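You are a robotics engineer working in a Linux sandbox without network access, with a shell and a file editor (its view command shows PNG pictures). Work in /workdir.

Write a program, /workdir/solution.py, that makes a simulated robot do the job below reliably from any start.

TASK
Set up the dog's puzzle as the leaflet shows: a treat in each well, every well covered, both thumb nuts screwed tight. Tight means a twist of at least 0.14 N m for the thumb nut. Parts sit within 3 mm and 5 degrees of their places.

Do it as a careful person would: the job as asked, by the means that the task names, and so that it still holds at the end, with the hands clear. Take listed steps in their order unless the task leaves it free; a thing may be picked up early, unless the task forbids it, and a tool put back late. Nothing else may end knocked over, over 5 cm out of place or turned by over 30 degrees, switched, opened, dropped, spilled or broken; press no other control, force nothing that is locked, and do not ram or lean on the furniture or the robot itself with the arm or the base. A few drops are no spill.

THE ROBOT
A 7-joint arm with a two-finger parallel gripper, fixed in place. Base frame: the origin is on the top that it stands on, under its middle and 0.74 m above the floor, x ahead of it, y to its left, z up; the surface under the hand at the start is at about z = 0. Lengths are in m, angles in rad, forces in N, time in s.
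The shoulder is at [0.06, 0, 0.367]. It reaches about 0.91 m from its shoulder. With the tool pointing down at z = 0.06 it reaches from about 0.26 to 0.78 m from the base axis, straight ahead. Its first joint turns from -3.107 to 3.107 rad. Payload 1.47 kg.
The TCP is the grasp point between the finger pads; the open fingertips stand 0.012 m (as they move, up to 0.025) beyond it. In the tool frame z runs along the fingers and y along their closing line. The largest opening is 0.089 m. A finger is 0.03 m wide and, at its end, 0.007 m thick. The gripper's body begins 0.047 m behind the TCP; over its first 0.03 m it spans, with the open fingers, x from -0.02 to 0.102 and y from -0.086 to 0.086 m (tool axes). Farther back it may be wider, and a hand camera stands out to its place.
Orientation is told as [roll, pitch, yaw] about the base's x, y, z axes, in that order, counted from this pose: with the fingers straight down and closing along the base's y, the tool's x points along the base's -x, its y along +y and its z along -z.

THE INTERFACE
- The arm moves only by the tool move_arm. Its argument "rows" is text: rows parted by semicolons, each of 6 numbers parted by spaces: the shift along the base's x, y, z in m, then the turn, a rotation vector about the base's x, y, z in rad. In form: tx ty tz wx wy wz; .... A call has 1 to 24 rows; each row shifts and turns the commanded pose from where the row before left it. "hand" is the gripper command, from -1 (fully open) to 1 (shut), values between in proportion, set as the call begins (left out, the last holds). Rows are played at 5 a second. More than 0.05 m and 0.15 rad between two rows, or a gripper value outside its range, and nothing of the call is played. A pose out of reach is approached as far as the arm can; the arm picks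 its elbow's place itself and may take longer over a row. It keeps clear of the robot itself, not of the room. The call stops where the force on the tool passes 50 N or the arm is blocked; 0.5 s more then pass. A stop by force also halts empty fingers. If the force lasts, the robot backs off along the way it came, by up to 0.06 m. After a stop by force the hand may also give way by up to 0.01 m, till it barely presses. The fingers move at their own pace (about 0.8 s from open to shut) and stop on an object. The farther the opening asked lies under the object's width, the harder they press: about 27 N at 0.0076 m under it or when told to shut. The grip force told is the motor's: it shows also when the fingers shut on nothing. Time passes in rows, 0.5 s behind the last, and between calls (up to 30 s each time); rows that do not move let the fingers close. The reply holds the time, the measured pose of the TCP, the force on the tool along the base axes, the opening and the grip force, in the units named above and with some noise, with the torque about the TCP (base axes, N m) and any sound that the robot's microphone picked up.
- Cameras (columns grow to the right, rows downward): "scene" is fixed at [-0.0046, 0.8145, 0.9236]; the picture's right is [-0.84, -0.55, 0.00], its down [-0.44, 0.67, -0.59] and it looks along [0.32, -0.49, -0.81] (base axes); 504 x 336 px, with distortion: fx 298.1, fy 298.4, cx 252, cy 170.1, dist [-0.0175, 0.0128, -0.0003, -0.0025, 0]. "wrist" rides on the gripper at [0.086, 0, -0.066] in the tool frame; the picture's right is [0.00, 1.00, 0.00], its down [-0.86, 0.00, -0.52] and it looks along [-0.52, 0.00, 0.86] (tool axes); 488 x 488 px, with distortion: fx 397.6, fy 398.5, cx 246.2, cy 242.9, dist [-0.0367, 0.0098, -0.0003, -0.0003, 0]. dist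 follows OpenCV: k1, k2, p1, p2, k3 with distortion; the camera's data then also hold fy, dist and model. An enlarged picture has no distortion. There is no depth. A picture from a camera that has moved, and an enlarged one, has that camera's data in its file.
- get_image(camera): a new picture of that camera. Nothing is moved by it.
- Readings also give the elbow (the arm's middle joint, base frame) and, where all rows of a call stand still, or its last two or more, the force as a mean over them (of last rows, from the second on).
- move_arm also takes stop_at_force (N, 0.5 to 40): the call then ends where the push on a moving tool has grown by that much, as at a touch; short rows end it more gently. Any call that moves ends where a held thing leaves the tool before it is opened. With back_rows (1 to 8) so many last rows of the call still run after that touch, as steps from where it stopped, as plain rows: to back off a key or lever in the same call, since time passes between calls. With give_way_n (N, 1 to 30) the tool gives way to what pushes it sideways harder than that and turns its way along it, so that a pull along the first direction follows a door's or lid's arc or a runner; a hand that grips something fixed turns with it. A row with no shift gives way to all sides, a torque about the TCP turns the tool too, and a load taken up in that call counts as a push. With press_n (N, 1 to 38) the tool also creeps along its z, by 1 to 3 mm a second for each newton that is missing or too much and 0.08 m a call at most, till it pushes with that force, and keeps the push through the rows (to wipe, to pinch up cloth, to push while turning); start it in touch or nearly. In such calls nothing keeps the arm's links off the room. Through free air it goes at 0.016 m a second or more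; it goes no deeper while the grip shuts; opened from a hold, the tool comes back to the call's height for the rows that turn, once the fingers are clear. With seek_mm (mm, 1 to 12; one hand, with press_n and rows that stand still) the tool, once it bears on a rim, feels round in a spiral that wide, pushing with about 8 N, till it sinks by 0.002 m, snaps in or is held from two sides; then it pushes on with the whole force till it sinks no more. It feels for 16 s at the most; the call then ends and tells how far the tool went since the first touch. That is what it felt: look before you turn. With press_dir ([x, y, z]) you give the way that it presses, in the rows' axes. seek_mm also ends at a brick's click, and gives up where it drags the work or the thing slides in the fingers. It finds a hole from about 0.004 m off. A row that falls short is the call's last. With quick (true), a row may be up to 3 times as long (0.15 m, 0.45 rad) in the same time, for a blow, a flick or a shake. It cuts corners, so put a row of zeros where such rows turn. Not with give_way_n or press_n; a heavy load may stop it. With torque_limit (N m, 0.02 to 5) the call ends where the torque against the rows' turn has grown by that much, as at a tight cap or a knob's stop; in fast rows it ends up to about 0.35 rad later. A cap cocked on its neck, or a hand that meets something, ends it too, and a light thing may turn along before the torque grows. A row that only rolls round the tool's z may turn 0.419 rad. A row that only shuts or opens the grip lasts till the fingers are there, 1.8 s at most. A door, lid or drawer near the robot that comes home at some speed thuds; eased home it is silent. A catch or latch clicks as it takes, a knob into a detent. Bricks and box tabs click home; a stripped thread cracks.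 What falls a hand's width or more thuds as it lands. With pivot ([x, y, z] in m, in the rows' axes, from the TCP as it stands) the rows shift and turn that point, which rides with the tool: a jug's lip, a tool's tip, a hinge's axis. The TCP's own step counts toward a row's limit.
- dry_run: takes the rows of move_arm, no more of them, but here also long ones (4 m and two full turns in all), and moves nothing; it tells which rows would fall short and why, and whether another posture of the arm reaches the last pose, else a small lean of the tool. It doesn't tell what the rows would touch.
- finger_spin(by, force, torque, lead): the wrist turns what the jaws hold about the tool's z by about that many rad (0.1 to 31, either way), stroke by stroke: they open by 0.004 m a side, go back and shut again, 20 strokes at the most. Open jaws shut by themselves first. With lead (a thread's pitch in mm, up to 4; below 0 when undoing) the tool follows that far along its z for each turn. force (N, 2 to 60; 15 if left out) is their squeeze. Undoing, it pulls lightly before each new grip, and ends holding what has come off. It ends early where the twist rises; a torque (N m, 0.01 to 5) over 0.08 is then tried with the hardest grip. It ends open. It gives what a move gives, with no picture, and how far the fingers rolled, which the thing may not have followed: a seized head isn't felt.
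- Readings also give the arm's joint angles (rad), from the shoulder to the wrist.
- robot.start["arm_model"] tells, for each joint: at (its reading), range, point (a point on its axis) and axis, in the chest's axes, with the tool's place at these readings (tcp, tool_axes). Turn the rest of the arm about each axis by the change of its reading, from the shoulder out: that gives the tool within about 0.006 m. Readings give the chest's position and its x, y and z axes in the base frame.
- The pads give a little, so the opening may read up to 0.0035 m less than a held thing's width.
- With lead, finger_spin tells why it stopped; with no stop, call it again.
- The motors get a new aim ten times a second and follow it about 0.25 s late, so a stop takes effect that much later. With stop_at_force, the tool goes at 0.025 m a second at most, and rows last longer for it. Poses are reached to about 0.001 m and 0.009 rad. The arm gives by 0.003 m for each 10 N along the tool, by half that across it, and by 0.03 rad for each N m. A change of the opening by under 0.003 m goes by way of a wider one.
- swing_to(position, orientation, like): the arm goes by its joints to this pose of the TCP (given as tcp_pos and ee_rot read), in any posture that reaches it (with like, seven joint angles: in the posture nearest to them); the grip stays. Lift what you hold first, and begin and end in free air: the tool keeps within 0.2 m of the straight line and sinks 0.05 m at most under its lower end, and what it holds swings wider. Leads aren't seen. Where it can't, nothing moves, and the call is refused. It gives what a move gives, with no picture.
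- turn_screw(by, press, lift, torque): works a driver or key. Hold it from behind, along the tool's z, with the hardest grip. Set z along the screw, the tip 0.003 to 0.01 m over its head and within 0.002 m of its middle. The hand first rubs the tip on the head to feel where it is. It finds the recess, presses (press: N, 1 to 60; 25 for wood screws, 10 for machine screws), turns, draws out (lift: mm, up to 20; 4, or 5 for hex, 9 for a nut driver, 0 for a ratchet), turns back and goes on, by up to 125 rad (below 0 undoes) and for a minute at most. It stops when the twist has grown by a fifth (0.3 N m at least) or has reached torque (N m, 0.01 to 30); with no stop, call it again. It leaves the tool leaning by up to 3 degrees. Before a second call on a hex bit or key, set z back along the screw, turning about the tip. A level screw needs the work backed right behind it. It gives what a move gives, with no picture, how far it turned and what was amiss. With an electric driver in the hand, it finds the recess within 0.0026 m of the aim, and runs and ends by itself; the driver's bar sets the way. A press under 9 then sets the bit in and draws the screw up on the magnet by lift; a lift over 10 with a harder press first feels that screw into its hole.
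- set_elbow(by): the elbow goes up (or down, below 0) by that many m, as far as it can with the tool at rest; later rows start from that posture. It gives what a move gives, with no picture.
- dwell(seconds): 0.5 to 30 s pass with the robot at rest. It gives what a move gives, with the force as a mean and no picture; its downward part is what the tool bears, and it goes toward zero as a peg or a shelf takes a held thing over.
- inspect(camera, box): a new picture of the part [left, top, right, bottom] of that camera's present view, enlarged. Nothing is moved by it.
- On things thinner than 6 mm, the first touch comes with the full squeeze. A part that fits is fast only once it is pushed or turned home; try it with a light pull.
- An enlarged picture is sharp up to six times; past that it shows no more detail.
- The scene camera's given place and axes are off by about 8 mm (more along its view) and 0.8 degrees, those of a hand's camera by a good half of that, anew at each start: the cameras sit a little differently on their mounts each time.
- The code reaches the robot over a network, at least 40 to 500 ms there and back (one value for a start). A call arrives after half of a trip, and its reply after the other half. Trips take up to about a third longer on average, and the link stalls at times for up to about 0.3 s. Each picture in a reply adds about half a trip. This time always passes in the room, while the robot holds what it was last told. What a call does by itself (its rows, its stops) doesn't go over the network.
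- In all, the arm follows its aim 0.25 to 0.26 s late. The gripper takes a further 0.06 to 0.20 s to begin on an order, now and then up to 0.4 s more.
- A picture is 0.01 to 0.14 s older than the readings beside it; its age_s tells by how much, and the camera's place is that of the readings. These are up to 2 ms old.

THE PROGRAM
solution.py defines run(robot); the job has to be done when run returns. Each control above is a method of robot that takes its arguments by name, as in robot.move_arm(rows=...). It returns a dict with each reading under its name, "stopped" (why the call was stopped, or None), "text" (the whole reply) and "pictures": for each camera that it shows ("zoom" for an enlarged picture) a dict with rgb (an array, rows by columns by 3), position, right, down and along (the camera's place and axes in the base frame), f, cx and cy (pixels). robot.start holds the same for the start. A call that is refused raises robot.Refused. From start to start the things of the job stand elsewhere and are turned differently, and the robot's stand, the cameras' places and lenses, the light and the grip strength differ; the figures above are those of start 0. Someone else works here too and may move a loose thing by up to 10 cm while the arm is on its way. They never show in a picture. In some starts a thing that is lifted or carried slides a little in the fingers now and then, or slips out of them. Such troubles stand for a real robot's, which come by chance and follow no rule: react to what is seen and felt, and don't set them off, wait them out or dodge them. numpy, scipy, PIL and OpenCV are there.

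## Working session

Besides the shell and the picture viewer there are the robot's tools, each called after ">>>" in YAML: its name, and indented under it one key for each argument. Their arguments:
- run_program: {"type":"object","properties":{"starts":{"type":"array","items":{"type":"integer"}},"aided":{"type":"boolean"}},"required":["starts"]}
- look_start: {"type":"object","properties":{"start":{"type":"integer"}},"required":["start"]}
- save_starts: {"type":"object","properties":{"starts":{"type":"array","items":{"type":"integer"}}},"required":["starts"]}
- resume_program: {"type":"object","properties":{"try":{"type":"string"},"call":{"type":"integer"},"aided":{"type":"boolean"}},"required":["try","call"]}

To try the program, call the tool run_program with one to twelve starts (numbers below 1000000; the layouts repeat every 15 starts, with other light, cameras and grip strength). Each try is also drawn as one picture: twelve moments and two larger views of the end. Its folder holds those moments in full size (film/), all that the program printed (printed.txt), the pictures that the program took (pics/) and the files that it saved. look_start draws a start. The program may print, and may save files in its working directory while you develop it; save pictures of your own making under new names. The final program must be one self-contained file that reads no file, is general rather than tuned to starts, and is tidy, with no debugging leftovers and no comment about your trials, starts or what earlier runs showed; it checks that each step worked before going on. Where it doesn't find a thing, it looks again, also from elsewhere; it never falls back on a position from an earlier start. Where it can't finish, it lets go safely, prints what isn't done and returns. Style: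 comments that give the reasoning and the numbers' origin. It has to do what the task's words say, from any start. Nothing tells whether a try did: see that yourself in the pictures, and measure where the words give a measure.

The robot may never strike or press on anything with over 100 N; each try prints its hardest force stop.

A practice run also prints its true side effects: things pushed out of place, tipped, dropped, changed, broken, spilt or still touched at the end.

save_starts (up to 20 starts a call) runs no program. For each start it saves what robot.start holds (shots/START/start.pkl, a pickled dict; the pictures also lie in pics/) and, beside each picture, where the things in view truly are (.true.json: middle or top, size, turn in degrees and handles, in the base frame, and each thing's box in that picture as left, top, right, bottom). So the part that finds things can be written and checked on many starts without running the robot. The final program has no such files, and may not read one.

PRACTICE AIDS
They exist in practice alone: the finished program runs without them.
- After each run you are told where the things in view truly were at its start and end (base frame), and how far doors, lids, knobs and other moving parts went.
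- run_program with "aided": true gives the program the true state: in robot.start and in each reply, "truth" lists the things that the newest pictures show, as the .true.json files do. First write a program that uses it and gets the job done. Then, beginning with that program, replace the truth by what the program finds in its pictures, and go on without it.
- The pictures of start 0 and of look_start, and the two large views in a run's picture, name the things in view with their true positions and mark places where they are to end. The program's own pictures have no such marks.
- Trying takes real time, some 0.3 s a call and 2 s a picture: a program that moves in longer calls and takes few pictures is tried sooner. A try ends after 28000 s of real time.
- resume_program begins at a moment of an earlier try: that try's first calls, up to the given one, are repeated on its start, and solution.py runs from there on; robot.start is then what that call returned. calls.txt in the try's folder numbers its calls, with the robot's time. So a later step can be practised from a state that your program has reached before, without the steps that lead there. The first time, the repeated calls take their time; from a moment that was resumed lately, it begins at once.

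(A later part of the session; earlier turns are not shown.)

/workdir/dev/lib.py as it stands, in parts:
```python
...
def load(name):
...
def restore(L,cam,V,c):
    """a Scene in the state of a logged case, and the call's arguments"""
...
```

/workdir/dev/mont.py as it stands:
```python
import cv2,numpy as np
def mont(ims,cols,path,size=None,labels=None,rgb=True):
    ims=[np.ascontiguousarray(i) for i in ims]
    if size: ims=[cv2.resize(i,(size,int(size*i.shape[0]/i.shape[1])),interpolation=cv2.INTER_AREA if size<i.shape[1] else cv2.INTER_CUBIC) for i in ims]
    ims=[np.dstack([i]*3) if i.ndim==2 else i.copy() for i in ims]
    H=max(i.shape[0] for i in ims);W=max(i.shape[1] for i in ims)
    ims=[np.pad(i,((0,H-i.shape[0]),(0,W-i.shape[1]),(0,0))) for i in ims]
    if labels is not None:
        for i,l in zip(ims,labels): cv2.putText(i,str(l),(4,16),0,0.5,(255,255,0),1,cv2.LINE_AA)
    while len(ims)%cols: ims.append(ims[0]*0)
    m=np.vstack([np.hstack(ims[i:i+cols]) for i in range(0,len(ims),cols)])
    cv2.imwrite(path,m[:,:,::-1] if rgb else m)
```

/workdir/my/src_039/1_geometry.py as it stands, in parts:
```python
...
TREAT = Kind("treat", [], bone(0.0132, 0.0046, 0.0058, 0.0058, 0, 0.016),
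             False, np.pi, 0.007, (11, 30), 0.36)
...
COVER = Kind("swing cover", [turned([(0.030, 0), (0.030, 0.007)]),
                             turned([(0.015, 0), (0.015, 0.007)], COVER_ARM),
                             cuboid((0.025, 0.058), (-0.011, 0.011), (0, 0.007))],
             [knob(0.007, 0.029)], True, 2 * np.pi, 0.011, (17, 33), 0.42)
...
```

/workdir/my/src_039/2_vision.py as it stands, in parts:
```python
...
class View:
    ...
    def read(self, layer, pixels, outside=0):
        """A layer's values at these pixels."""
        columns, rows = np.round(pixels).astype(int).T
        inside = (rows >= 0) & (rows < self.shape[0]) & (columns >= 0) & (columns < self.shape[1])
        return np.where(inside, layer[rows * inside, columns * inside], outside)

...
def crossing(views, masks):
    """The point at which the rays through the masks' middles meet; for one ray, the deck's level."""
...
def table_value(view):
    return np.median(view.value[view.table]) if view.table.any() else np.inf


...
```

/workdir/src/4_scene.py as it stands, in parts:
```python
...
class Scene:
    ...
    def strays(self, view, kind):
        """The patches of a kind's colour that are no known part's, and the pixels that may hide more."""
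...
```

View /workdir/my/show.png

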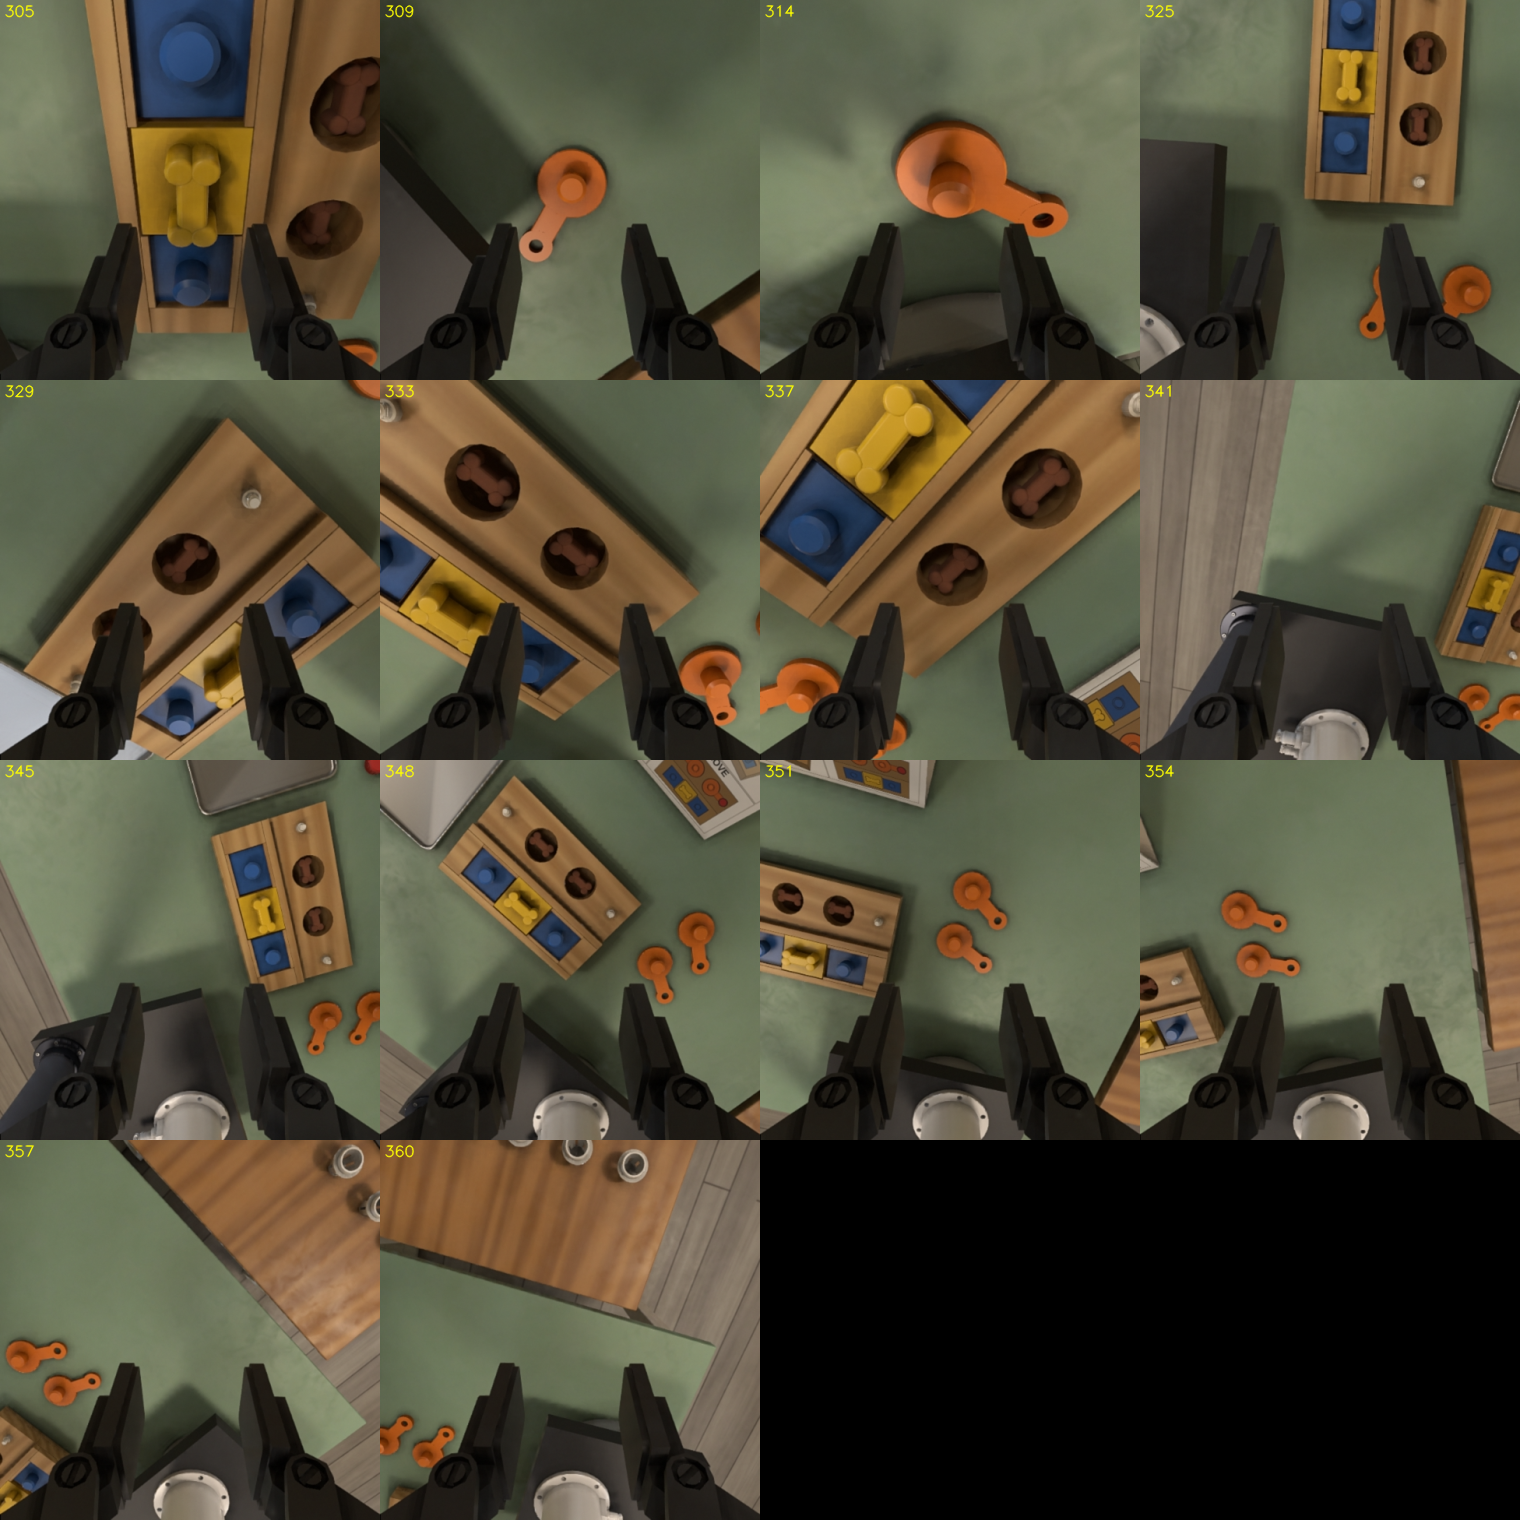

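```bash
cd /workdir && cat > dev/t_stray.py <<'EOF'
exec(open('dev/lib.py').read())
import os
for d in sorted(glob.glob('runs/0[23]*')):
    if not os.path.exists(d+'/log.pkl') or os.path.getsize(d+'/log.pkl')>4e8: continue
    try: L=pickle.load(open(d+'/log.pkl','rb'))
    except Exception: continue
    cs=[c for c in L.get('cases',[]) if c['name']=='examine_fallen' and c['args'][1][0][1]=='swing cover']
    if not cs: continue
    L,cam,V=load(d[5:])
    for c in cs[:2]:
        fn=[n for n in L['notes'] if n[1]=='fallen' and n[0]>c['n']]
        if not fn: continue
        fn=fn[0]; sc,(thing,)=restore(L,cam,V,c)
        for t in sc.loose:
            if t.kind is COVER and np.allclose(t.pose,thing.pose): t.match=0
        out=[]
        for m in [m for m in V if c['n']<m<=fn[0]]:
            v=V[m]; found,_=sc.strays(v,COVER)
            for p in found:
                near=np.linalg.norm((crossing([v],[p])-fn[3][:3,3])[:2])<0.05
                if near: out.append('%.2f/%.1f'%(np.median(v.saturation[p]),np.median(v.value[p])/table_value(v)))
        print(d[5:8],d[14:],'m%.2f'%fn[4],' '.join(out))
EOF
python3 dev/t_stray.py 2>&1 | tail -32
```

```text
027 39 m0.94 0.75/1.3 0.83/1.4 0.74/1.3 0.67/1.3
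027 39 m0.97 0.76/1.3 0.76/1.4 0.79/1.5 0.81/1.4
028 34 m0.93 0.71/1.3 0.66/1.2 0.73/1.3 0.82/1.3
028 43 m0.96 0.78/1.3 0.73/1.5 0.78/1.2 0.80/1.2
028 43 m0.93 0.74/1.5 0.84/1.3 0.67/1.3 0.69/1.2
028 45 m0.97 0.73/1.3 0.79/1.2 0.78/1.3 0.81/1.2
029 111 m0.92 0.83/1.3 0.84/1.4 0.71/1.4 0.67/1.4
032 55 m0.91 0.78/1.3 0.82/1.4 0.75/1.3 0.57/1.5
032 55 m0.96 0.78/1.4 0.83/1.4 0.79/1.4 0.78/1.4
034 201 m0.55 0.76/1.3 0.82/1.3 0.76/1.2
034 210 m0.33 0.57/0.6 0.66/0.4 0.60/0.5
```

```bash
cd /workdir && grep -n "def strays" -A45 src/4_scene.py && grep -n "def spot_parts" -A70 src/2_vision.py
```

```text
269:    def strays(self, view, kind):
270-        """The patches of a kind's colour that are no known part's, and the pixels that may hide more."""
271-        own = view.coloured(kind.hue, kind.saturation) & ~view.coloured(WOOD_HUE, 0)
272-        hidden = self.foreground(view)
273-        known = [(thing.kind, thing.pose) for thing in self.loose if thing.match > 0]
274-        known += [(slot.kind, self.board @ slot.lying) for slot in self.slots if slot.lying is not None
275-                  and not (slot.kind is TREAT and kind is not TREAT)]
276-        for other, frame in known:
277-            alike = other.hue[0] < kind.hue[1] - 5 and kind.hue[0] < other.hue[1] - 5
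278-            hidden |= view.paint(other.solids, frame, 4) & (alike | ~grown(own, 3))
279-        own &= view.table_top() & ~hidden
280-        found = []
281-        for patch in patches(own, 25):
282-            size = view.paint(kind.solids, pose(crossing([view], [patch]))).sum()
283-            if 0.2 * size < patch.sum() < 2 * size:
284-                found.append(patch)
285-        return found, hidden
286-
287-    def blockers(self, skip=None):
288-        """What may stand between the camera and a part on the board."""
289-        blockers = Obstacles()
290-        blockers.add(RAIL_SOLIDS, self.board, 0.0003)
291-        for slot in self.slots:
292-            if slot.lying is not None and slot is not skip:
293-                blockers.add(slot.kind.solids, self.board @ slot.lying, 0.0003)
294-        return blockers
295-
296-    def examine_fallen(self, thing):
297-        """Finds how a fallen part lies, from three sides; gives the last view."""
298-        kind, place = thing.kind, thing.pose[:3, 3]
299-        thing.match = 0.0
300-        sights, masks = [], []
301-        for distance, swivel, lean in ((0.38, None, 0.5), (0.22, -1.6, 0.1), (0.22, 0, 0.1), (0.22, 1.6, 0.1)):
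302-            view = self.look_at(place, distance, swivel, lean)
303-            found, hidden = self.strays(view, kind)
304-            offsets = [np.linalg.norm((crossing([view], [patch]) - place)[:2]) for patch in found]
305-            if found and (not sights or min(offsets) < 0.04):
306-                masks.append(found[np.argmin(offsets)])
307-                sights.append(PartSight(view, hidden, kind, self.blockers()))
308-                place = crossing([sight.view for sight in sights], masks)
309-        if len(sights) > 1:
310-            thing.pose, thing.match = tumbled_pose(sights, masks, self.obstacles(thing))
311-        note("fallen", kind.name, thing.pose, float(thing.match), len(sights))
312-        if thing.match < 0.4:
313-            self.loose.remove(thing)
314-            raise Setback(f"the {kind.name} was not found where it fell")
410:def spot_parts(view, hidden):
411-    """The parts that lie on the table in this view, roughly placed."""
412-    hidden = hidden | view.fingers()
413-    allowed = view.table_top() & ~hidden
414-    things = []
415-    for kind in KINDS:
416-        for patch in patches(view.coloured(kind.hue, kind.saturation) & allowed, 25):
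417-            place = view.on_level(centroid(patch), 0.01)[0]
418-            size = view.paint(kind.solids, pose((*place[:2], 0))).sum()
419-            # Treats and covers share their hue, but a cover is either stronger in colour or aglare.
420-            strong = np.median(view.saturation[patch]) > 0.72
421-            light = np.median(view.value[patch]) / table_value(view)
422-            likely = {TREAT: not strong and light < 1.35, COVER: strong or light > 1}.get(kind, True)
423-            if likely and 0.3 * size < patch.sum() < 1.8 * size:
424-                thing = rough_pose(view, patch, kind, 0.0, hidden)
425-                thing.match *= min(1.0, patch.sum() / (0.7 * size))  # less if partly hidden
426-                things.append(thing)
427-    return [thing for thing in things if thing.match > 0.3]
428-
429-
430-def board_patch(view, hidden):
431-    """The largest patch of wood on the table, or None."""
432-    wood = view.coloured(WOOD_HUE, 0.36) & view.table_top() & ~hidden
433-    found = patches(wood, 1500)
434-    return found[0] if found else None
435-
436-
437-def paper_and_print(view):
438-    """The pixels of paper, and those among coloured drawings on it; a pale wall has none of these."""
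439-    paper = (view.saturation < 0.2) & ~view.table & (view.value > 0.7 * table_value(view))
440-    ink = (view.saturation > 0.3) & ~view.table & (view.value > 0.3 * table_value(view))
441-    outlines = ink & grown(paper, 3) & ~grown(view.table & (view.saturation > 0.12), 4)
442-    # The drawings are up to 50 pixels wide and as far apart; a lone edge does not outlast this.
443-    drawn = ~grown(~grown(outlines, 25), 31)
444-    printed = grown(drawn, 22) & ~view.table
445-    return paper | printed, printed
446-
447-
448-def find_leaflet(views):
449-    """The leaflet's pose: where a printed sheet stands behind a strip of bare table."""
450-    across = np.linspace(-0.195, 0.195, 9)
451-    up = np.linspace(0.015, 0.29, 6)
452-    sheet = moved(LEAFLET_SHEET, [(x, y, 0) for x in across for y in up])
453-    beside = moved(LEAFLET_SHEET, [(side * 0.232, y, 0) for side in (-1, 1) for y in up])
454-    before = np.array([(x, -0.018, 0) for x in np.linspace(-0.22, 0.22, 13)])
455-    layers = [[cv2.GaussianBlur(((2.0 * mask - 1) * ~view.fingers()).astype(np.float32), (0, 0), 3)
456-               for mask in (*paper_and_print(view), view.table)] for view in views]
457-
458-    def scores(trials, printed=1):
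459-        x, y, yaw = (column[:, None] for column in trials.T)
460-        total = np.zeros(len(trials))
461-        for points, layer, sign in ((sheet, 0, 0.5), (sheet, 1, printed), (beside, 0, -1), (before, 2, 1.5)):
462-            placed = np.stack([x + np.cos(yaw) * points[:, 0] - np.sin(yaw) * points[:, 1],
463-                               y + np.sin(yaw) * points[:, 0] + np.cos(yaw) * points[:, 1],
464-                               0 * x + points[:, 2]], axis=-1).reshape(-1, 3)
465-            for view, both in zip(views, layers):
466-                votes = view.read(both[layer], view.project(placed))
467-                total += sign * votes.reshape(len(trials), -1).sum(axis=1)
468-        return total
469-
470-    # It stands within the arm's reach and faces the robot, give or take 50 degrees.
471-    trials = np.array([(*around_shoulder(bearing, radius, 0)[:2], bearing - np.pi / 2 + facing)
472-                       for radius in np.arange(0.3, 0.85, 0.03)
473-                       for bearing in np.arange(-1.9, 1.9, 0.045 / radius)
474-                       for facing in np.arange(-0.9, 0.91, 0.15)])
475-    trials = trials[np.argsort(-scores(trials))[:25]]
476-    for step in (0.016, 0.008, 0.008, 0.004, 0.002):
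477-        moves = cuboid(*[(-1, 0, 1)] * 3) * (step, step, 4 * step)
478-        trials = (trials[:, None] + moves).reshape(-1, 3)
479-        # The print tells which thing it is, but only the paper's outline just where it stands.
480-        trials = trials[np.argsort(-scores(trials, printed=step > 0.01))[:25]]
```

```bash
cd /workdir && cat mk.sh && wc -l src/*.py && ls
```

```text
#!/bin/bash
cd /workdir
if [ "$1" = dev ]; then cat src/*.py $2 dev/hooks.py > solution.py; else cat src/*.py | grep -v '^ *note(' > solution.py; fi
python3 -m py_compile solution.py
   328 src/1_geometry.py
   506 src/2_vision.py
   361 src/3_motion.py
   422 src/4_scene.py
   627 src/5_job.py
  2244 total
__pycache__
dev
mk.sh
my
pics
runs
shots
solution.py
src
start0
```

```bash
cd /workdir && python3 - <<'EOF'
p='src/2_vision.py'
s=open(p).read()
old='''def spot_parts(view, hidden):
'''
new='''def shade_fits(view, patch, kind):
    """Treats and covers share their hue, but a cover is either stronger in colour or aglare."""
    strong = np.median(view.saturation[patch]) > 0.72
    light = np.median(view.value[patch]) / table_value(view)
    return {TREAT: not strong and light < 1.35, COVER: strong or light > 1}.get(kind, True)


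def spot_parts(view, hidden):
'''
assert s.count(old)==1
s=s.replace(old,new)
old='''            # Treats and covers share their hue, but a cover is either stronger in colour or aglare.
            strong = np.median(view.saturation[patch]) > 0.72
            light = np.median(view.value[patch]) / table_value(view)
            likely = {TREAT: not strong and light < 1.35, COVER: strong or light > 1}.get(kind, True)
            if likely and 0.3 * size < patch.sum() < 1.8 * size:
'''
new='''            if shade_fits(view, patch, kind) and 0.3 * size < patch.sum() < 1.8 * size:
'''
assert s.count(old)==1
s=s.replace(old,new)
open(p,'w').write(s)
p='src/4_scene.py'
s=open(p).read()
old='''            if 0.2 * size < patch.sum() < 2 * size:
                found.append(patch)
'''
new='''            if 0.2 * size < patch.sum() < 2 * size and (kind is not COVER or shade_fits(view, patch, kind)):
                found.append(patch)
'''
assert s.count(old)==1
s=s.replace(old,new)
open(p,'w').write(s)
EOF
./mk.sh && python3 dev/lint.py; cat src/1_geometry.py
```

```text
"""Sets up the dog's puzzle in the order of its leaflet.

The leaflet's steps: a treat into each of the five wells; a slider in at the middle of the
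channel and along to the left; the other one along to the right; the bone block between them;
a swing cover onto each stud; a thumb nut onto each stud, screwed tight.

Everything is found with the hand's camera, by fitting models of the parts to its pictures.
Lengths are in m, angles in rad and forces in N; a pose is a 4 x 4 matrix.
"""
import contextlib
import itertools
from dataclasses import dataclass

import cv2
import numpy as np
from scipy import ndimage
from scipy.spatial.transform import Rotation


class Setback(Exception):
    """A step did not work; it can be tried again."""


class Stuck(Exception):
    """The job cannot be taken further."""


# A fit to a picture that shows too little of a thing ends in a ValueError; it is worth another look too.
SETBACKS = (Setback, ValueError)


# ------------------------------------------------------------------------------------ poses

def pose(place=(0, 0, 0), yaw=0.0, lean=0.0, roll=0.0):
    result = np.eye(4)
    result[:3, :3] = Rotation.from_euler("xyz", [roll, lean, yaw]).as_matrix()
    result[:3, 3] = place
    return result


DOWN = np.diag([-1.0, 1.0, -1.0, 1.0])  # the tool's axes when ee_rot reads zero


def tool_pose(place, yaw, lean=0.0, roll=0.0):
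    """The lean is about the fingers' closing line; above zero it raises the camera's side."""
    return pose(place, yaw, lean, roll) @ DOWN


def twist(six):
    """The pose made of a shift and a rotation vector."""
    result = pose(six[:3])
    result[:3, :3] = Rotation.from_rotvec(six[3:]).as_matrix()
    return result


def inverse(frame):
    return np.linalg.inv(frame)


def moved(frame, points):
    return np.asarray(points) @ frame[:3, :3].T + frame[:3, 3]


def raised(frame, height):
    return pose((0, 0, height)) @ frame


def backed(tool, distance):
    """The tool pose drawn back along its fingers."""
    return tool @ pose((0, 0, -distance))


def turn_between(first, second):
    return Rotation.from_matrix(second[:3, :3] @ first[:3, :3].T).as_rotvec()


def apart(first, second):
    """The horizontal distance between two poses."""
    return np.linalg.norm(first[:2, 3] - second[:2, 3])


def yaw_of(frame):
    return np.arctan2(frame[1, 0], frame[0, 0])


def tilt_of(frame):
    return np.arccos(np.clip(frame[2, 2], -1, 1))


def wrap(angle, period=2 * np.pi):
    return (angle + period / 2) % period - period / 2


# ----------------------------------------------------------------------------------- shapes
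# The sizes of the board, the parts and the leaflet were measured in enlarged pictures taken
# from several sides. A solid is the convex hull of its corners.

def disc(radius, z, x=0.0, y=0.0, corners=32):
    angles = np.linspace(0, 2 * np.pi, corners, endpoint=False)
    return np.c_[x + radius * np.cos(angles), y + radius * np.sin(angles), np.full(corners, z)]


def turned(profile, x=0.0, y=0.0, corners=32):
    """A round solid from its (radius, height) pairs."""
    return np.vstack([disc(radius, z, x, y, corners) for radius, z in profile])


def cuboid(xs, ys, zs):
    return np.array(list(itertools.product(xs, ys, zs)), float)


def plate(half_length, half_width, height):
    """A flat box; the middles of its sides are among its corners, as places to grip it."""
    return cuboid((-half_length, 0, half_length), (-half_width, 0, half_width), (0, height))


def knob(foot, top):
    return turned([(0.012, foot), (0.012, top - 0.004), (0.009, top)])


def bone(half_length, half_width, radius, waist, foot, top):
    """A bar with two round lobes at either end."""
    profile = [(radius - 0.0006, foot), (radius, foot + 0.0006), (radius, top - 0.002), (radius - 0.002, top)]
    return [cuboid((-half_length, half_length), (-waist, waist), (foot + 0.001, top - 0.0015))] + [
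        turned(profile, i * half_length, j * half_width, 16) for i in (-1, 1) for j in (-1, 1)]


FROM_BELOW = 1.1  # fingers that lean further against a part no longer clear its base


@dataclass(eq=False)
class Kind:
    """A kind of part. Its frame lies in the middle of its foot, under the place to grip."""
    name: str
    base: list        # solids that the fingers stay above
    handle: list      # solids that the fingers take
    round: bool       # whether the handle can be taken from any side
    symmetry: float   # the turn after which it looks the same; 0 for any turn
    tip: float        # the fingertips' height over its foot when it is taken for fitting
    hue: tuple        # in degrees, once the picture is balanced on the table's green
    saturation: float  # the least

    def __post_init__(self):
        self.solids = self.base + self.handle
        self.corners = np.vstack(self.solids)
        self.height = self.corners[:, 2].max()
        self.handle_foot = min(solid[:, 2].min() for solid in self.handle)

    def taken_by(self, grip):
        """The corners of what a tool posed so in its frame closes on: from below, that is its base."""
        return np.vstack(self.base if self.base and tilt_of(grip @ DOWN) > FROM_BELOW else self.handle)

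    def width(self, grip):
        return np.ptp(self.taken_by(grip) @ grip[:3, 1])


# A treat is taken by its upper half, so that it hangs into the well before it is let go.
TREAT = Kind("treat", [], bone(0.0132, 0.0046, 0.0058, 0.0058, 0, 0.016),
             False, np.pi, 0.007, (11, 30), 0.36)
# On the slider and the block the fingertips stay over the channel's lips, 10.6 mm high.
SLIDER = Kind("slider", [np.vstack([plate(0.0309, 0.027, 0.005), plate(0.0271, 0.0299, 0.005)])],
              [knob(0.005, 0.027)], True, np.pi, 0.0125, (195, 240), 0.25)
BLOCK = Kind("bone block", [plate(0.0334, 0.030, 0.009)],
             bone(0.0187, 0.0058, 0.0072, 0.007, 0.009, 0.0307), False, np.pi, 0.014, (42, 58), 0.6)
COVER_ARM = 0.065  # from the cover's knob to its eye
COVER = Kind("swing cover", [turned([(0.030, 0), (0.030, 0.007)]),
                             turned([(0.015, 0), (0.015, 0.007)], COVER_ARM),
                             cuboid((0.025, 0.058), (-0.011, 0.011), (0, 0.007))],
             [knob(0.007, 0.029)], True, 2 * np.pi, 0.011, (17, 33), 0.42)
NUT = Kind("thumb nut", [], [turned([(0.015, 0), (0.015, 0.013), (0.0125, 0.0162)])],
           True, 0, 0.003, (-15, 12), 0.36)
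KINDS = (TREAT, SLIDER, BLOCK, COVER, NUT)


@dataclass(eq=False)
class Thing:
    kind: Kind
    pose: np.ndarray
    match: float = 1.0  # how well its model covered its patch of colour, 0 to 1
    tries: int = 0      # how often the hand has set out for it
    failed: tuple = ()  # the grips that the hand could not close on it
    fallen: bool = False  # whether it may lie on top of something, or not upright


# The board's frame is on the table under its middle: x runs along the channel, to the right as
# the leaflet draws it, and y towards the studs.
BOARD_X, BOARD_Y = 0.130, 0.085
DECK = 0.0315        # the level of the wells' rims, on which all covers lie
RAIL = 0.0421        # the top of the channel's rails and lips
RAIL_BACK = -0.001   # where the rails' half of the board ends
CHANNEL_Y, CHANNEL_END, CHANNEL_HALF = -0.043, 0.100, 0.031
LIP_START, LIP_HALF = 0.034, 0.0257
WELL_RADIUS, WELL_FLOOR = 0.0243, 0.009
WELLS = [(-0.068, CHANNEL_Y), (0.0, CHANNEL_Y), (0.068, CHANNEL_Y), (-0.040, 0.042), (0.040, 0.042)]
STUDS = [(-0.105, 0.042), (0.105, 0.042)]
STUD_SHOULDER, STUD_TOP = 0.041, 0.0498
PITCH = 0.00125  # the standard one for a stud 8 mm thick

RAIL_SOLIDS = [
    cuboid((-BOARD_X, BOARD_X), (-BOARD_Y, CHANNEL_Y - CHANNEL_HALF), (DECK, RAIL)),
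    cuboid((-BOARD_X, BOARD_X), (CHANNEL_Y + CHANNEL_HALF, RAIL_BACK), (DECK, RAIL)),
    cuboid((-BOARD_X, -CHANNEL_END), (-BOARD_Y, RAIL_BACK), (DECK, RAIL)),
    cuboid((CHANNEL_END, BOARD_X), (-BOARD_Y, RAIL_BACK), (DECK, RAIL)),
] + [cuboid((i * LIP_START, i * CHANNEL_END), CHANNEL_Y + j * np.array([LIP_HALF, CHANNEL_HALF]), (DECK, RAIL))
     for i in (-1, 1) for j in (-1, 1)]
BOARD_SOLIDS = [cuboid((-BOARD_X, BOARD_X), (-BOARD_Y, BOARD_Y), (0, DECK))] + RAIL_SOLIDS + [
    turned([(0.006, DECK), (0.006, STUD_SHOULDER), (0.003, STUD_TOP)], x, y, 8) for x, y in STUDS]


def along_edges(segments, spacing):
    """Points along straight edges, with the edges' directions."""
    points, directions = [], []
    for start, end in np.asarray(segments, float):
        length = np.linalg.norm(end - start)
        count = int(np.ceil(length / spacing))
        points.append(start + np.outer((np.arange(count) + 0.5) / count, end - start))
        directions.append(np.tile((end - start) / length, (count, 1)))
    return np.vstack(points), np.vstack(directions)


def inner_edges():
    """The board's edges that show from above: the wells' rims, the rails' back and the channel."""
    segments = [((-BOARD_X, RAIL_BACK, RAIL), (BOARD_X, RAIL_BACK, RAIL))]
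    for x, y in WELLS:
        rim = disc(WELL_RADIUS, DECK, x, y, 48)
        segments += zip(rim, np.roll(rim, -1, axis=0))
    for side in (-1, 1):
        end, lips = side * CHANNEL_END, (CHANNEL_Y - LIP_HALF, CHANNEL_Y + LIP_HALF)
        segments += [[(end, y, RAIL) for y in lips]]
        segments += [((side * LIP_START, y, RAIL), (end, y, RAIL)) for y in lips]
    return along_edges(segments, 0.004)


INNER_EDGES = inner_edges()


def board_edges(eye):
    """The inner edges, and those of the outer sides that show from this place in the board's frame."""
    x, y = BOARD_X, BOARD_Y
    sides = [((-x, -y), (x, -y), RAIL), ((x, -y), (x, RAIL_BACK), RAIL), ((x, 0.012), (x, y), DECK),
             ((x, y), (-x, y), DECK), ((-x, y), (-x, 0.012), DECK), ((-x, RAIL_BACK), (-x, -y), RAIL)]
    segments = []
    for start, end, top in sides:
        along = np.subtract(end, start)
        facing = (eye[:2] - start) @ (along[1], -along[0]) / np.linalg.norm(along) / eye[2]
        # Of a side that is seen at a grazing angle, the top is lost in the stronger edge at its foot.
        levels = [top] if facing < 0 else [0] if facing < 0.15 else [0, top]
        segments += [((*start, z), (*end, z)) for z in levels]
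    return [np.vstack(pair) for pair in zip(INNER_EDGES, along_edges(segments, 0.004))]


TRAY_FLOOR, TRAY_RIM = 0.004, 0.010

# The leaflet's frame is in the middle of its front edge on the table, with y to its back. Its
# sheet leans back by 30 degrees over a flat foot; LEAFLET_SHEET has y up the sheet.
LEAFLET_HALF, LEAFLET_LENGTH, LEAFLET_DEPTH = 0.210, 0.306, 0.193
LEAFLET_SHEET = pose(roll=np.radians(60))
# In tiles, so that the sheet can be drawn into a picture even when it reaches behind the camera.
LEAFLET_TILES = [cuboid((x, x + LEAFLET_HALF / 2), (y, y + LEAFLET_LENGTH / 4), (-0.004, 0))
                 for x in LEAFLET_HALF * np.arange(-1, 1, 0.5)
                 for y in LEAFLET_LENGTH * np.arange(0, 1, 0.25)]
LEAFLET_FOOT = cuboid((-LEAFLET_HALF, LEAFLET_HALF), (0, LEAFLET_DEPTH), (0, 0.003))
LEAFLET_HULL = np.vstack([moved(LEAFLET_SHEET, np.vstack(LEAFLET_TILES)), LEAFLET_FOOT])
LEAFLET_BACKING = [LEAFLET_FOOT, cuboid((-1.5, 1.5), (LEAFLET_DEPTH + 0.01, 1.0), (0, 2.0))]  # and a wall


@dataclass(eq=False)
class Slot:
    """A place on the board, in its frame, where the leaflet wants a part."""
    name: str
    kind: Kind
    pose: np.ndarray
    lying: np.ndarray = None  # where its part was let go of, or last seen, on the board
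    tight: bool = False       # whether a nut's twist has risen
    done: bool = False


def leaflet_steps():
    sides = (("left", -1), ("right", 1))
    names = ("front left", "front middle", "front right", "back left", "back right")
    return ([Slot(f"treat in the {name} well", TREAT, pose((x, y, WELL_FLOOR)))
             for name, (x, y) in zip(names, WELLS)]
            + [Slot(f"{name} slider", SLIDER, pose((*WELLS[1 + side], DECK))) for name, side in sides]
            + [Slot("bone block", BLOCK, pose((*WELLS[1], DECK)))]
            + [Slot(f"{name} swing cover", COVER, pose((*well, DECK), np.pi * (side < 0)))
               for (name, side), well in zip(sides, WELLS[3:])]
            + [Slot(f"{name} thumb nut", NUT, pose((*stud, STUD_SHOULDER)))
               for (name, _), stud in zip(sides, STUDS)])


# ------------------------------------------------------------------------------ robot's shape
SHOULDER = np.array([0.06, 0.0, 0.367])
FULL_GAP = 0.0888
FINGER_HALF = 0.015
CAMERA_PLACE = np.array([0.086, 0.0, -0.066])  # in the tool's frame
CAMERA_AXIS = np.array([-0.5176, 0.0, 0.8557])
STRAIGHT_DOWN = 0.544  # the lean at which the camera looks straight down


def tip_reach(gap):
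    """How far the fingertips stand beyond the TCP, as felt by touching the table."""
    return np.interp(gap, [0, 0.022, 0.034, 0.045, 0.067, FULL_GAP],
                     [0.0246, 0.0252, 0.0247, 0.0238, 0.0196, 0.0123])


def finger_solids(gap):
    """Both fingers in the tool's frame: the thin end, the thick part and the links."""
    tip, half = tip_reach(gap), gap / 2
    steps = ((0.007, tip - 0.017, tip), (0.016, -0.030, tip - 0.017),
             (0.026, -0.047, -0.030), (0.042, -0.090, -0.047))
    return [cuboid((-FINGER_HALF, FINGER_HALF), (side * half, side * (half + thick)), (top, end))
            for side in (-1, 1) for thick, top, end in steps]


HAND_SOLIDS = [
    cuboid((-0.021, 0.021), (-0.052, 0.052), (-0.080, -0.047)),  # the body's front
    cuboid((-0.036, 0.036), (-0.052, 0.052), (-0.135, -0.080)),  # the body's back
    cuboid((-0.064, -0.036), (-0.020, 0.020), (-0.135, -0.078)),  # the box on its side
    cuboid((0.066, 0.104), (-0.014, 0.014), (-0.088, -0.047)),  # the camera
    cuboid((0.036, 0.075), (-0.006, 0.006), (-0.115, -0.075)),  # the camera's stalk
]
STAND_SOLIDS = [
    cuboid((-0.155, 0.130), (-0.130, 0.225), (0.070, 0.100)),  # the plate under the arm
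    cuboid((-0.105, 0.105), (-0.105, 0.105), (0.0, 0.070)),  # its foot
    cuboid((0.020, 0.100), (-0.040, 0.040), (0.100, 0.430)),  # the core of the arm's column
    cuboid((-0.165, -0.075), (0.125, 0.215), (0.100, 1.5)),  # the mast
]
```

```bash
cd /workdir && cat src/3_motion.py
```

```text
# ----------------------------------------------------------------------------------- motion
# The last joint is in the middle of its range when the camera is on the hand's far side, and at
# its end 3.05 rad from there. This "swivel" is kept within less, as the elbow shifts it a little.
MOST_SWIVEL = 2.7
# Upper arm and forearm add up to 0.649 m; some bend is kept.
MOST_STRETCH = 0.643
# Once the forearm has rolled by a quarter turn the wrist turns over, which takes 0.1 m off the reach.
MOST_ROLL = 1.5
# Nearer to the shoulder the upright arm folds till four of its axes are parallel, and wobbles as the hand rolls.
FOLDED = 0.28
# At this height of the TCP a carried part passes 0.02 m over the knobs on the board.
TRAVEL = 0.12


def to_polar(tool):
    """A tool pose as bearing, radius, height, swivel, lean and roll."""
    roll, lean, yaw = Rotation.from_matrix((tool @ DOWN)[:3, :3]).as_euler("xyz")
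    place = tool[:3, 3]
    bearing = bearing_of(place)
    return np.array([bearing, radius_of(place), place[2], wrap(yaw - bearing - np.pi), lean, roll])


def from_polar(polar):
    bearing, radius, z, swivel, lean, roll = polar
    return tool_pose(around_shoulder(bearing, radius, z), bearing + np.pi + swivel, lean, roll)


def swivel_of(tool):
    return to_polar(tool)[3]


def wrist_of(tool):
    """The wrist lies 0.247 m behind the TCP and 0.076 m to the side, towards the shoulder."""
    behind = backed(tool, 0.247)[:3, 3]
    inward = SHOULDER - behind
    inward -= tool[:3, 2] * (inward @ tool[:3, 2])
    return behind + 0.076 * inward / np.linalg.norm(inward)


def within_reach(tool):
    return np.linalg.norm(wrist_of(tool) - SHOULDER) < MOST_STRETCH


def folded(tool):
    return radius_of(tool[:3, 3]) < FOLDED


def box_points(solids, spacing):
    """Points over the faces of the solids' bounding boxes."""
    points = []
    for solid in solids:
        low, high = solid.min(axis=0), solid.max(axis=0)
        grid = cuboid(*[np.linspace(a, b, int(np.ceil((b - a) / spacing)) + 1) for a, b in zip(low, high)])
        points.append(grid[np.any(np.isclose(grid, low) | np.isclose(grid, high), axis=1)])
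    return np.vstack(points)


def hand_points(gap, load=None):
    """The hand's surface in the tool's frame, with that of a thing that it holds."""
    points = [box_points(finger_solids(gap), 0.012), box_points(HAND_SOLIDS, 0.022)]
    if load:
        points += [moved(load.pose, solid) for solid in load.kind.solids]
    return np.vstack(points)


class Obstacles:
    """Boxes to keep clear of, each with a margin of its own."""

    def __init__(self):
        self.boxes = []

    def add(self, solids, frame, margin):
        for solid in solids:
            low, high = solid.min(axis=0), solid.max(axis=0)
            self.boxes.append((inverse(frame @ pose((low + high) / 2)), (high - low) / 2, margin))

    def distance(self, points, radii=0.0):
        """The least room between balls at these points and the boxes, up to 0.05 m."""
        middle = points.mean(axis=0)
        extent = np.linalg.norm(points - middle, axis=1).max() + np.max(radii)
        least = 0.05
        for to_box, half, margin in self.boxes:
            if np.linalg.norm(np.maximum(np.abs(moved(to_box, middle)) - half, 0)) < extent + 0.07:
                beyond = np.abs(moved(to_box, points)) - half
                gaps = np.linalg.norm(np.maximum(beyond, 0), axis=1) + np.minimum(beyond.max(axis=1), 0)
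                least = min(least, (gaps - radii).min() - margin)
        return least

    def hide(self, eye, points):
        """Which of the points lie in or behind a box, as seen from the eye."""
        hidden = np.zeros(len(points), bool)
        for to_box, half, margin in self.boxes:
            start = moved(to_box, eye)
            ways = moved(to_box, points) - start + 1e-12
            shares = np.array([(side * (half + margin) - start) / ways for side in (-1, 1)])
            hidden |= shares.min(axis=0).max(axis=1) < np.minimum(shares.max(axis=0).min(axis=1), 1)
        return hidden

    def clearance(self, tool, hand):
        """The room left round the hand, the wrist and the forearm's lower end."""
        wrist = wrist_of(tool)
        forearm = SHOULDER + (0, 0, 0.1) - wrist  # the elbow is above the shoulder
        balls = [backed(tool, back)[:3, 3] for back in (0.16, 0.20, 0.24, 0.27)]
        balls += [wrist, wrist + 0.25 * forearm * (radius_of(wrist) > 0.3)]
        return min(self.distance(moved(tool, hand)), self.distance(np.array(balls), 0.052))


def eased(start, end, length, turn):
    """Steps from start to end that begin and end gently and keep within a row's limits."""
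    count = int(np.ceil(1.5 * max(length / 0.045, turn / 0.135))) + 1
    shares = np.arange(1, count + 1) / count
    return [start + (end - start) * share for share in shares ** 2 * (3 - 2 * shares)]


def polar_path(corners):
    """Tool poses along legs that are straight in polar terms, so that they go round the robot."""
    path = []
    for start, end in zip(corners, corners[1:]):
        change = np.abs(end - start)
        length = np.linalg.norm([change[0] * max(start[1], end[1]), change[1], change[2]])
        turn = np.linalg.norm([end[0] + end[3] - start[0] - start[3], change[4], change[5]])
        if length > 1e-4 or turn > 1e-3:
            path += [from_polar(polar) for polar in eased(start, end, length, turn)]
    return path


def straight_path(start, end, step):
    """Tool poses on the straight line, at most step apart."""
    shift, turn = end[:3, 3] - start[:3, 3], turn_between(start, end)
    count = int(max(1, np.ceil(np.linalg.norm(shift) / step), np.ceil(np.linalg.norm(turn) / 0.1)))
    return [shifted(start, np.r_[shift, turn] * (index + 1) / count) for index in range(count)]


def as_rows(start, path):
    rows = [np.r_[end[:3, 3] - begin[:3, 3], turn_between(begin, end)]
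            for begin, end in zip([start] + path, path)]
    return "; ".join(" ".join(f"{number:.6f}" for number in row) for row in rows)


def hand_command(gap):
    return float(np.clip(1 - 2 * gap / FULL_GAP, -1, 1))


class Linkage:
    """The arm's joints, from the model that the robot tells."""

    def __init__(self, start):
        model = start["arm_model"]
        chest = pose(start["chest position"])
        chest[:3, :3] = np.transpose(start["chest axes"])
        self.rest = np.array(model["at"])
        self.points = moved(chest, model["point"])
        self.axes = np.array(model["axis"]) @ chest[:3, :3].T
        self.tool = reading_pose(start)

    def at(self, angles):
        """The tool's pose at these angles, and how each joint then shifts and turns it."""
        frame, points, axes = np.eye(4), [], []
        turns = Rotation.from_rotvec(self.axes * (angles - self.rest)[:, None]).as_matrix()
        for point, axis, turn in zip(self.points, self.axes, turns):
            points.append(moved(frame, point))
            axes.append(frame[:3, :3] @ axis)
            frame = frame @ np.r_[np.c_[turn, point - turn @ point], [[0, 0, 0, 1]]]
        tool = frame @ self.tool
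        return tool, np.c_[np.cross(axes, tool[:3, 3] - points), axes].T

    def along(self, angles, path):
        """The angles along a path: the robot always moves its joints by the least that it can."""
        angles = np.array(angles)
        for goal in path:
            for tool in straight_path(self.at(angles)[0], goal, 0.012):
                reached, slopes = self.at(angles)
                error = np.r_[tool[:3, 3] - reached[:3, 3], turn_between(reached, tool)]
                angles = angles + slopes.T @ np.linalg.solve(slopes @ slopes.T + 1e-4 * np.eye(6), error)
            yield angles


class Arm:
    """Moves the arm to absolute poses.

    Rows count from the commanded pose, which the robot does not tell. The joints go in steps
    of 0.1 degrees, so the measured pose scatters round it by half a millimetre. It is therefore
    followed here by adding up the rows, and drawn to the running mean of the readings.
    """

    def __init__(self, robot):
        self.robot = robot
        self.linkage = Linkage(robot.start)
        self.upright = None  # the reply after the elbow was last raised
        self.aside = False   # whether it has been lowered since
        self.choosy = True   # whether ways on which the wrist would turn over are refused
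        self.take(robot.start)

    def take(self, reply):
        """Starts afresh from a reading, after a call that chose its own way."""
        self.reply = reply
        self.aim = self.tool
        self.readings = 1
        return reply

    @property
    def tool(self):
        return reading_pose(self.reply)

    @property
    def gap(self):
        return self.reply["finger_gap"]

    @property
    def turned_over(self):
        return abs(self.reply["joint angles"][4]) > MOST_ROLL

    @property
    def polar(self):
        """The commanded pose; near the last joint's ends its reading tells the swivel's side."""
        polar = to_polar(self.aim)
        if abs(polar[3]) > 2.0 and polar[3] * self.reply["joint angles"][6] > 0:
            polar[3] -= 2 * np.pi * np.sign(polar[3])
        return polar

    def follow(self, path, **options):
        """Plays a path; gives the reason if it was cut short."""
        for first in range(0, len(path), 24):
            part = path[first:first + 24]
            self.reply = self.robot.move_arm(rows=as_rows(self.aim, part), **options)
            options.pop("hand", None)
            stopped = self.reply["stopped"]
            error = np.r_[self.tool[:3, 3] - part[-1][:3, 3], turn_between(part[-1], self.tool)]
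            slack = 0.004 + 0.01 * np.ptp([tool[:3, 3] for tool in path], axis=0).sum()  # long moves settle late
            if stopped and "as far along as the tool got" in stopped:
                self.aim = nearest_on([self.aim] + part, self.tool[:3, 3])
            elif stopped or np.linalg.norm(error[:3]) > slack or np.linalg.norm(error[3:]) > 0.03:
                self.take(self.reply)
                stopped = stopped or "the arm fell short"
            else:
                self.readings = min(self.readings + 1, 6)
                self.aim = shifted(part[-1], error / self.readings)
            if stopped:
                return stopped
        return None

    def line(self, goal, step=0.02, **options):
        return self.follow(straight_path(self.aim, goal, step), **options)

    def touch(self, goal, force=3.0, step=0.001):
        """Creeps towards the goal; tells whether something was met on the way."""
        stopped = self.line(goal, step, stop_at_force=force)
        if stopped and "as much as was asked" not in stopped:
            raise Setback(stopped)
        return bool(stopped)

    def grip(self, gap):
        """Sets the fingers' opening; at zero they take hold with their full force."""
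        self.reply = self.robot.move_arm(rows="0 0 0 0 0 0", hand=hand_command(gap))

    def reaches(self, path):
        """Asks the robot, which knows its own body and its joints' ends."""
        picked = np.unique(np.linspace(0, len(path) - 1, 24).round().astype(int))
        reply = self.robot.dry_run(rows=as_rows(self.aim, [path[index] for index in picked]))
        return "fall short" not in reply["text"]

    def turns_over(self, path):
        """Whether the wrist would turn over on a path."""
        postures = self.linkage.along(self.reply["joint angles"], path)
        return not self.turned_over and any(abs(angles[4]) > MOST_ROLL for angles in postures)

    def raise_elbow(self):
        """Turning the hand makes the elbow wander sideways; this brings it back to the top."""
        angles = self.reply["joint angles"]
        if self.reply is not self.upright and max(abs(angles[2]), abs(angles[4])) > 0.6:
            self.reply = self.upright = self.robot.set_elbow(by=0.3)
            note("elbow", np.array(angles) / 1000, np.array(self.reply["joint angles"]) / 1000, self.tool[:3, 3] - self.aim[:3, 3], self.reply["stopped"])

    def lower_elbow(self):
        """Swings the elbow out to the side, 0.15 m under its top, where the last joint rolls the hand alone."""
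        self.reply = self.robot.set_elbow(by=min(-0.01, 0.5 - self.reply["elbow"][2]))
        self.aside = True
        note("lowered elbow", np.array(self.reply["joint angles"]) / 1000, self.tool[:3, 3] - self.aim[:3, 3])

    def back_off(self, goal):
        """Goes straight to a pose; if the folded arm is in its own way, it lowers its elbow for that."""
        if self.line(goal, 0.012) and folded(self.aim):
            self.lower_elbow()
            self.line(goal, 0.012)

    def unwind(self, obstacles, hand):
        """Gives the arm an upright posture again, high over the table where the hand may swing."""
        bearing, _, _, swivel, lean, _ = self.polar
        for turn, tilt, radius in itertools.product((0, 1, -1), (0, lean), (0.38, 0.52)):
            high = from_polar([bearing, radius, 0.44, np.clip(swivel + turn, -3, 3), tilt, 0])
            path = next(self.routes(high, obstacles, hand), None)
            if path and self.reaches(path):
                self.follow(path)
                break
        if self.tool[2, 3] > 0.38:  # a swing may sink by 0.05 m, and the leaflet is 0.27 m high
            yaw = bearing + np.pi + np.clip(swivel, -1, 1)
            with contextlib.suppress(self.robot.Refused):  # it may find a way the next time
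                self.take(self.robot.swing_to(position=around_shoulder(bearing, 0.38, 0.44).tolist(),
                                              orientation=[0, 0, wrap(yaw)], like=[bearing, 0, 0, 1.7, 0, 1.4, 0]))
        note("unwound", np.array(self.reply["joint angles"]) / 1000, self.tool[:3, 3], self.reply["stopped"])

    def routes(self, goal, obstacles, hand):
        """The clear ways to a pose, the lowest and most direct first."""
        start, end = self.polar, to_polar(goal)
        # A way may be as tight as its ends are, but no tighter.
        least = min(0.004, obstacles.clearance(self.aim, hand), obstacles.clearance(goal, hand)) - 0.001
        # Only a short way may stay low: something may have been put in it unseen.
        ways = [[start, end]] if apart(self.aim, goal) < 0.03 else []
        for height, radius in itertools.product((TRAVEL, 0.15, 0.19, 0.25, 0.36), (None, 0.6, 0.4)):
            ups = [start.copy(), end.copy()]
            for corner in ups:
                corner[2] = max(corner[2], height)
            if radius is None:
                ways.append([start, *ups, end])
                continue
            # Turn where there is room: drawn in from the leaflet, or out from the stand.
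            for corner in ups:
                corner[1] = np.clip(corner[1], 0.33, radius)
            ways.append([start, *ups, end])
            ways.append([start, np.r_[start[:2], ups[0][2], start[3:]], *ups,
                         np.r_[end[:2], ups[1][2], end[3:]], end])
        for corners in ways:
            path = polar_path(corners) or [goal]
            if all(within_reach(tool) and obstacles.clearance(tool, hand) >= least for tool in path):
                yield path

    def go(self, goal, obstacles, hand, then=(), gap=None):
        """Goes to a pose if the poses to follow can be reached from it; tells whether it did."""
        for path in itertools.islice(self.routes(goal, obstacles, hand), 4):
            whole = path + list(then)
            if (self.aside or not self.choosy or not self.turns_over(whole)) and self.reaches(whole):
                # Two rows at rest let the arm settle before a picture is taken.
                options = {} if gap is None else {"hand": hand_command(gap)}
                stopped = self.follow(path + [goal] * 2, **options)
                if stopped:
                    raise Setback(stopped)
                return True
        return False

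    def travel(self, goal, obstacles, hand, then=(), gap=None, rolling=False):
        """As go, but in a good posture: upright, or with the elbow aside if the hand is to roll near the stand."""
        def unfolded(tool):  # the elbow changes sides only where the arm has room for it
            return from_polar([bearing_of(tool[:3, 3]), FOLDED + 0.1, TRAVEL + 0.02, 0, 0, 0])

        if self.aside:
            self.go(unfolded(self.aim), obstacles, hand)
            self.aside = False
        self.raise_elbow()
        if abs(self.reply["joint angles"][4]) > MOST_ROLL - 0.3 and self.reply["grasp_force"] < 5:
            self.unwind(obstacles, hand)  # but nothing is carried that high
        if rolling and folded(goal) and self.go(unfolded(goal), obstacles, hand):
            self.lower_elbow()
        return self.go(goal, obstacles, hand, then, gap)


def nearest_on(path, place):
    """The pose on a path that is nearest to a place."""
    fine = [tool for start, end in zip(path, path[1:]) for tool in straight_path(start, end, 0.0001)]
    return min([path[0]] + fine, key=lambda tool: np.linalg.norm(tool[:3, 3] - place))
```

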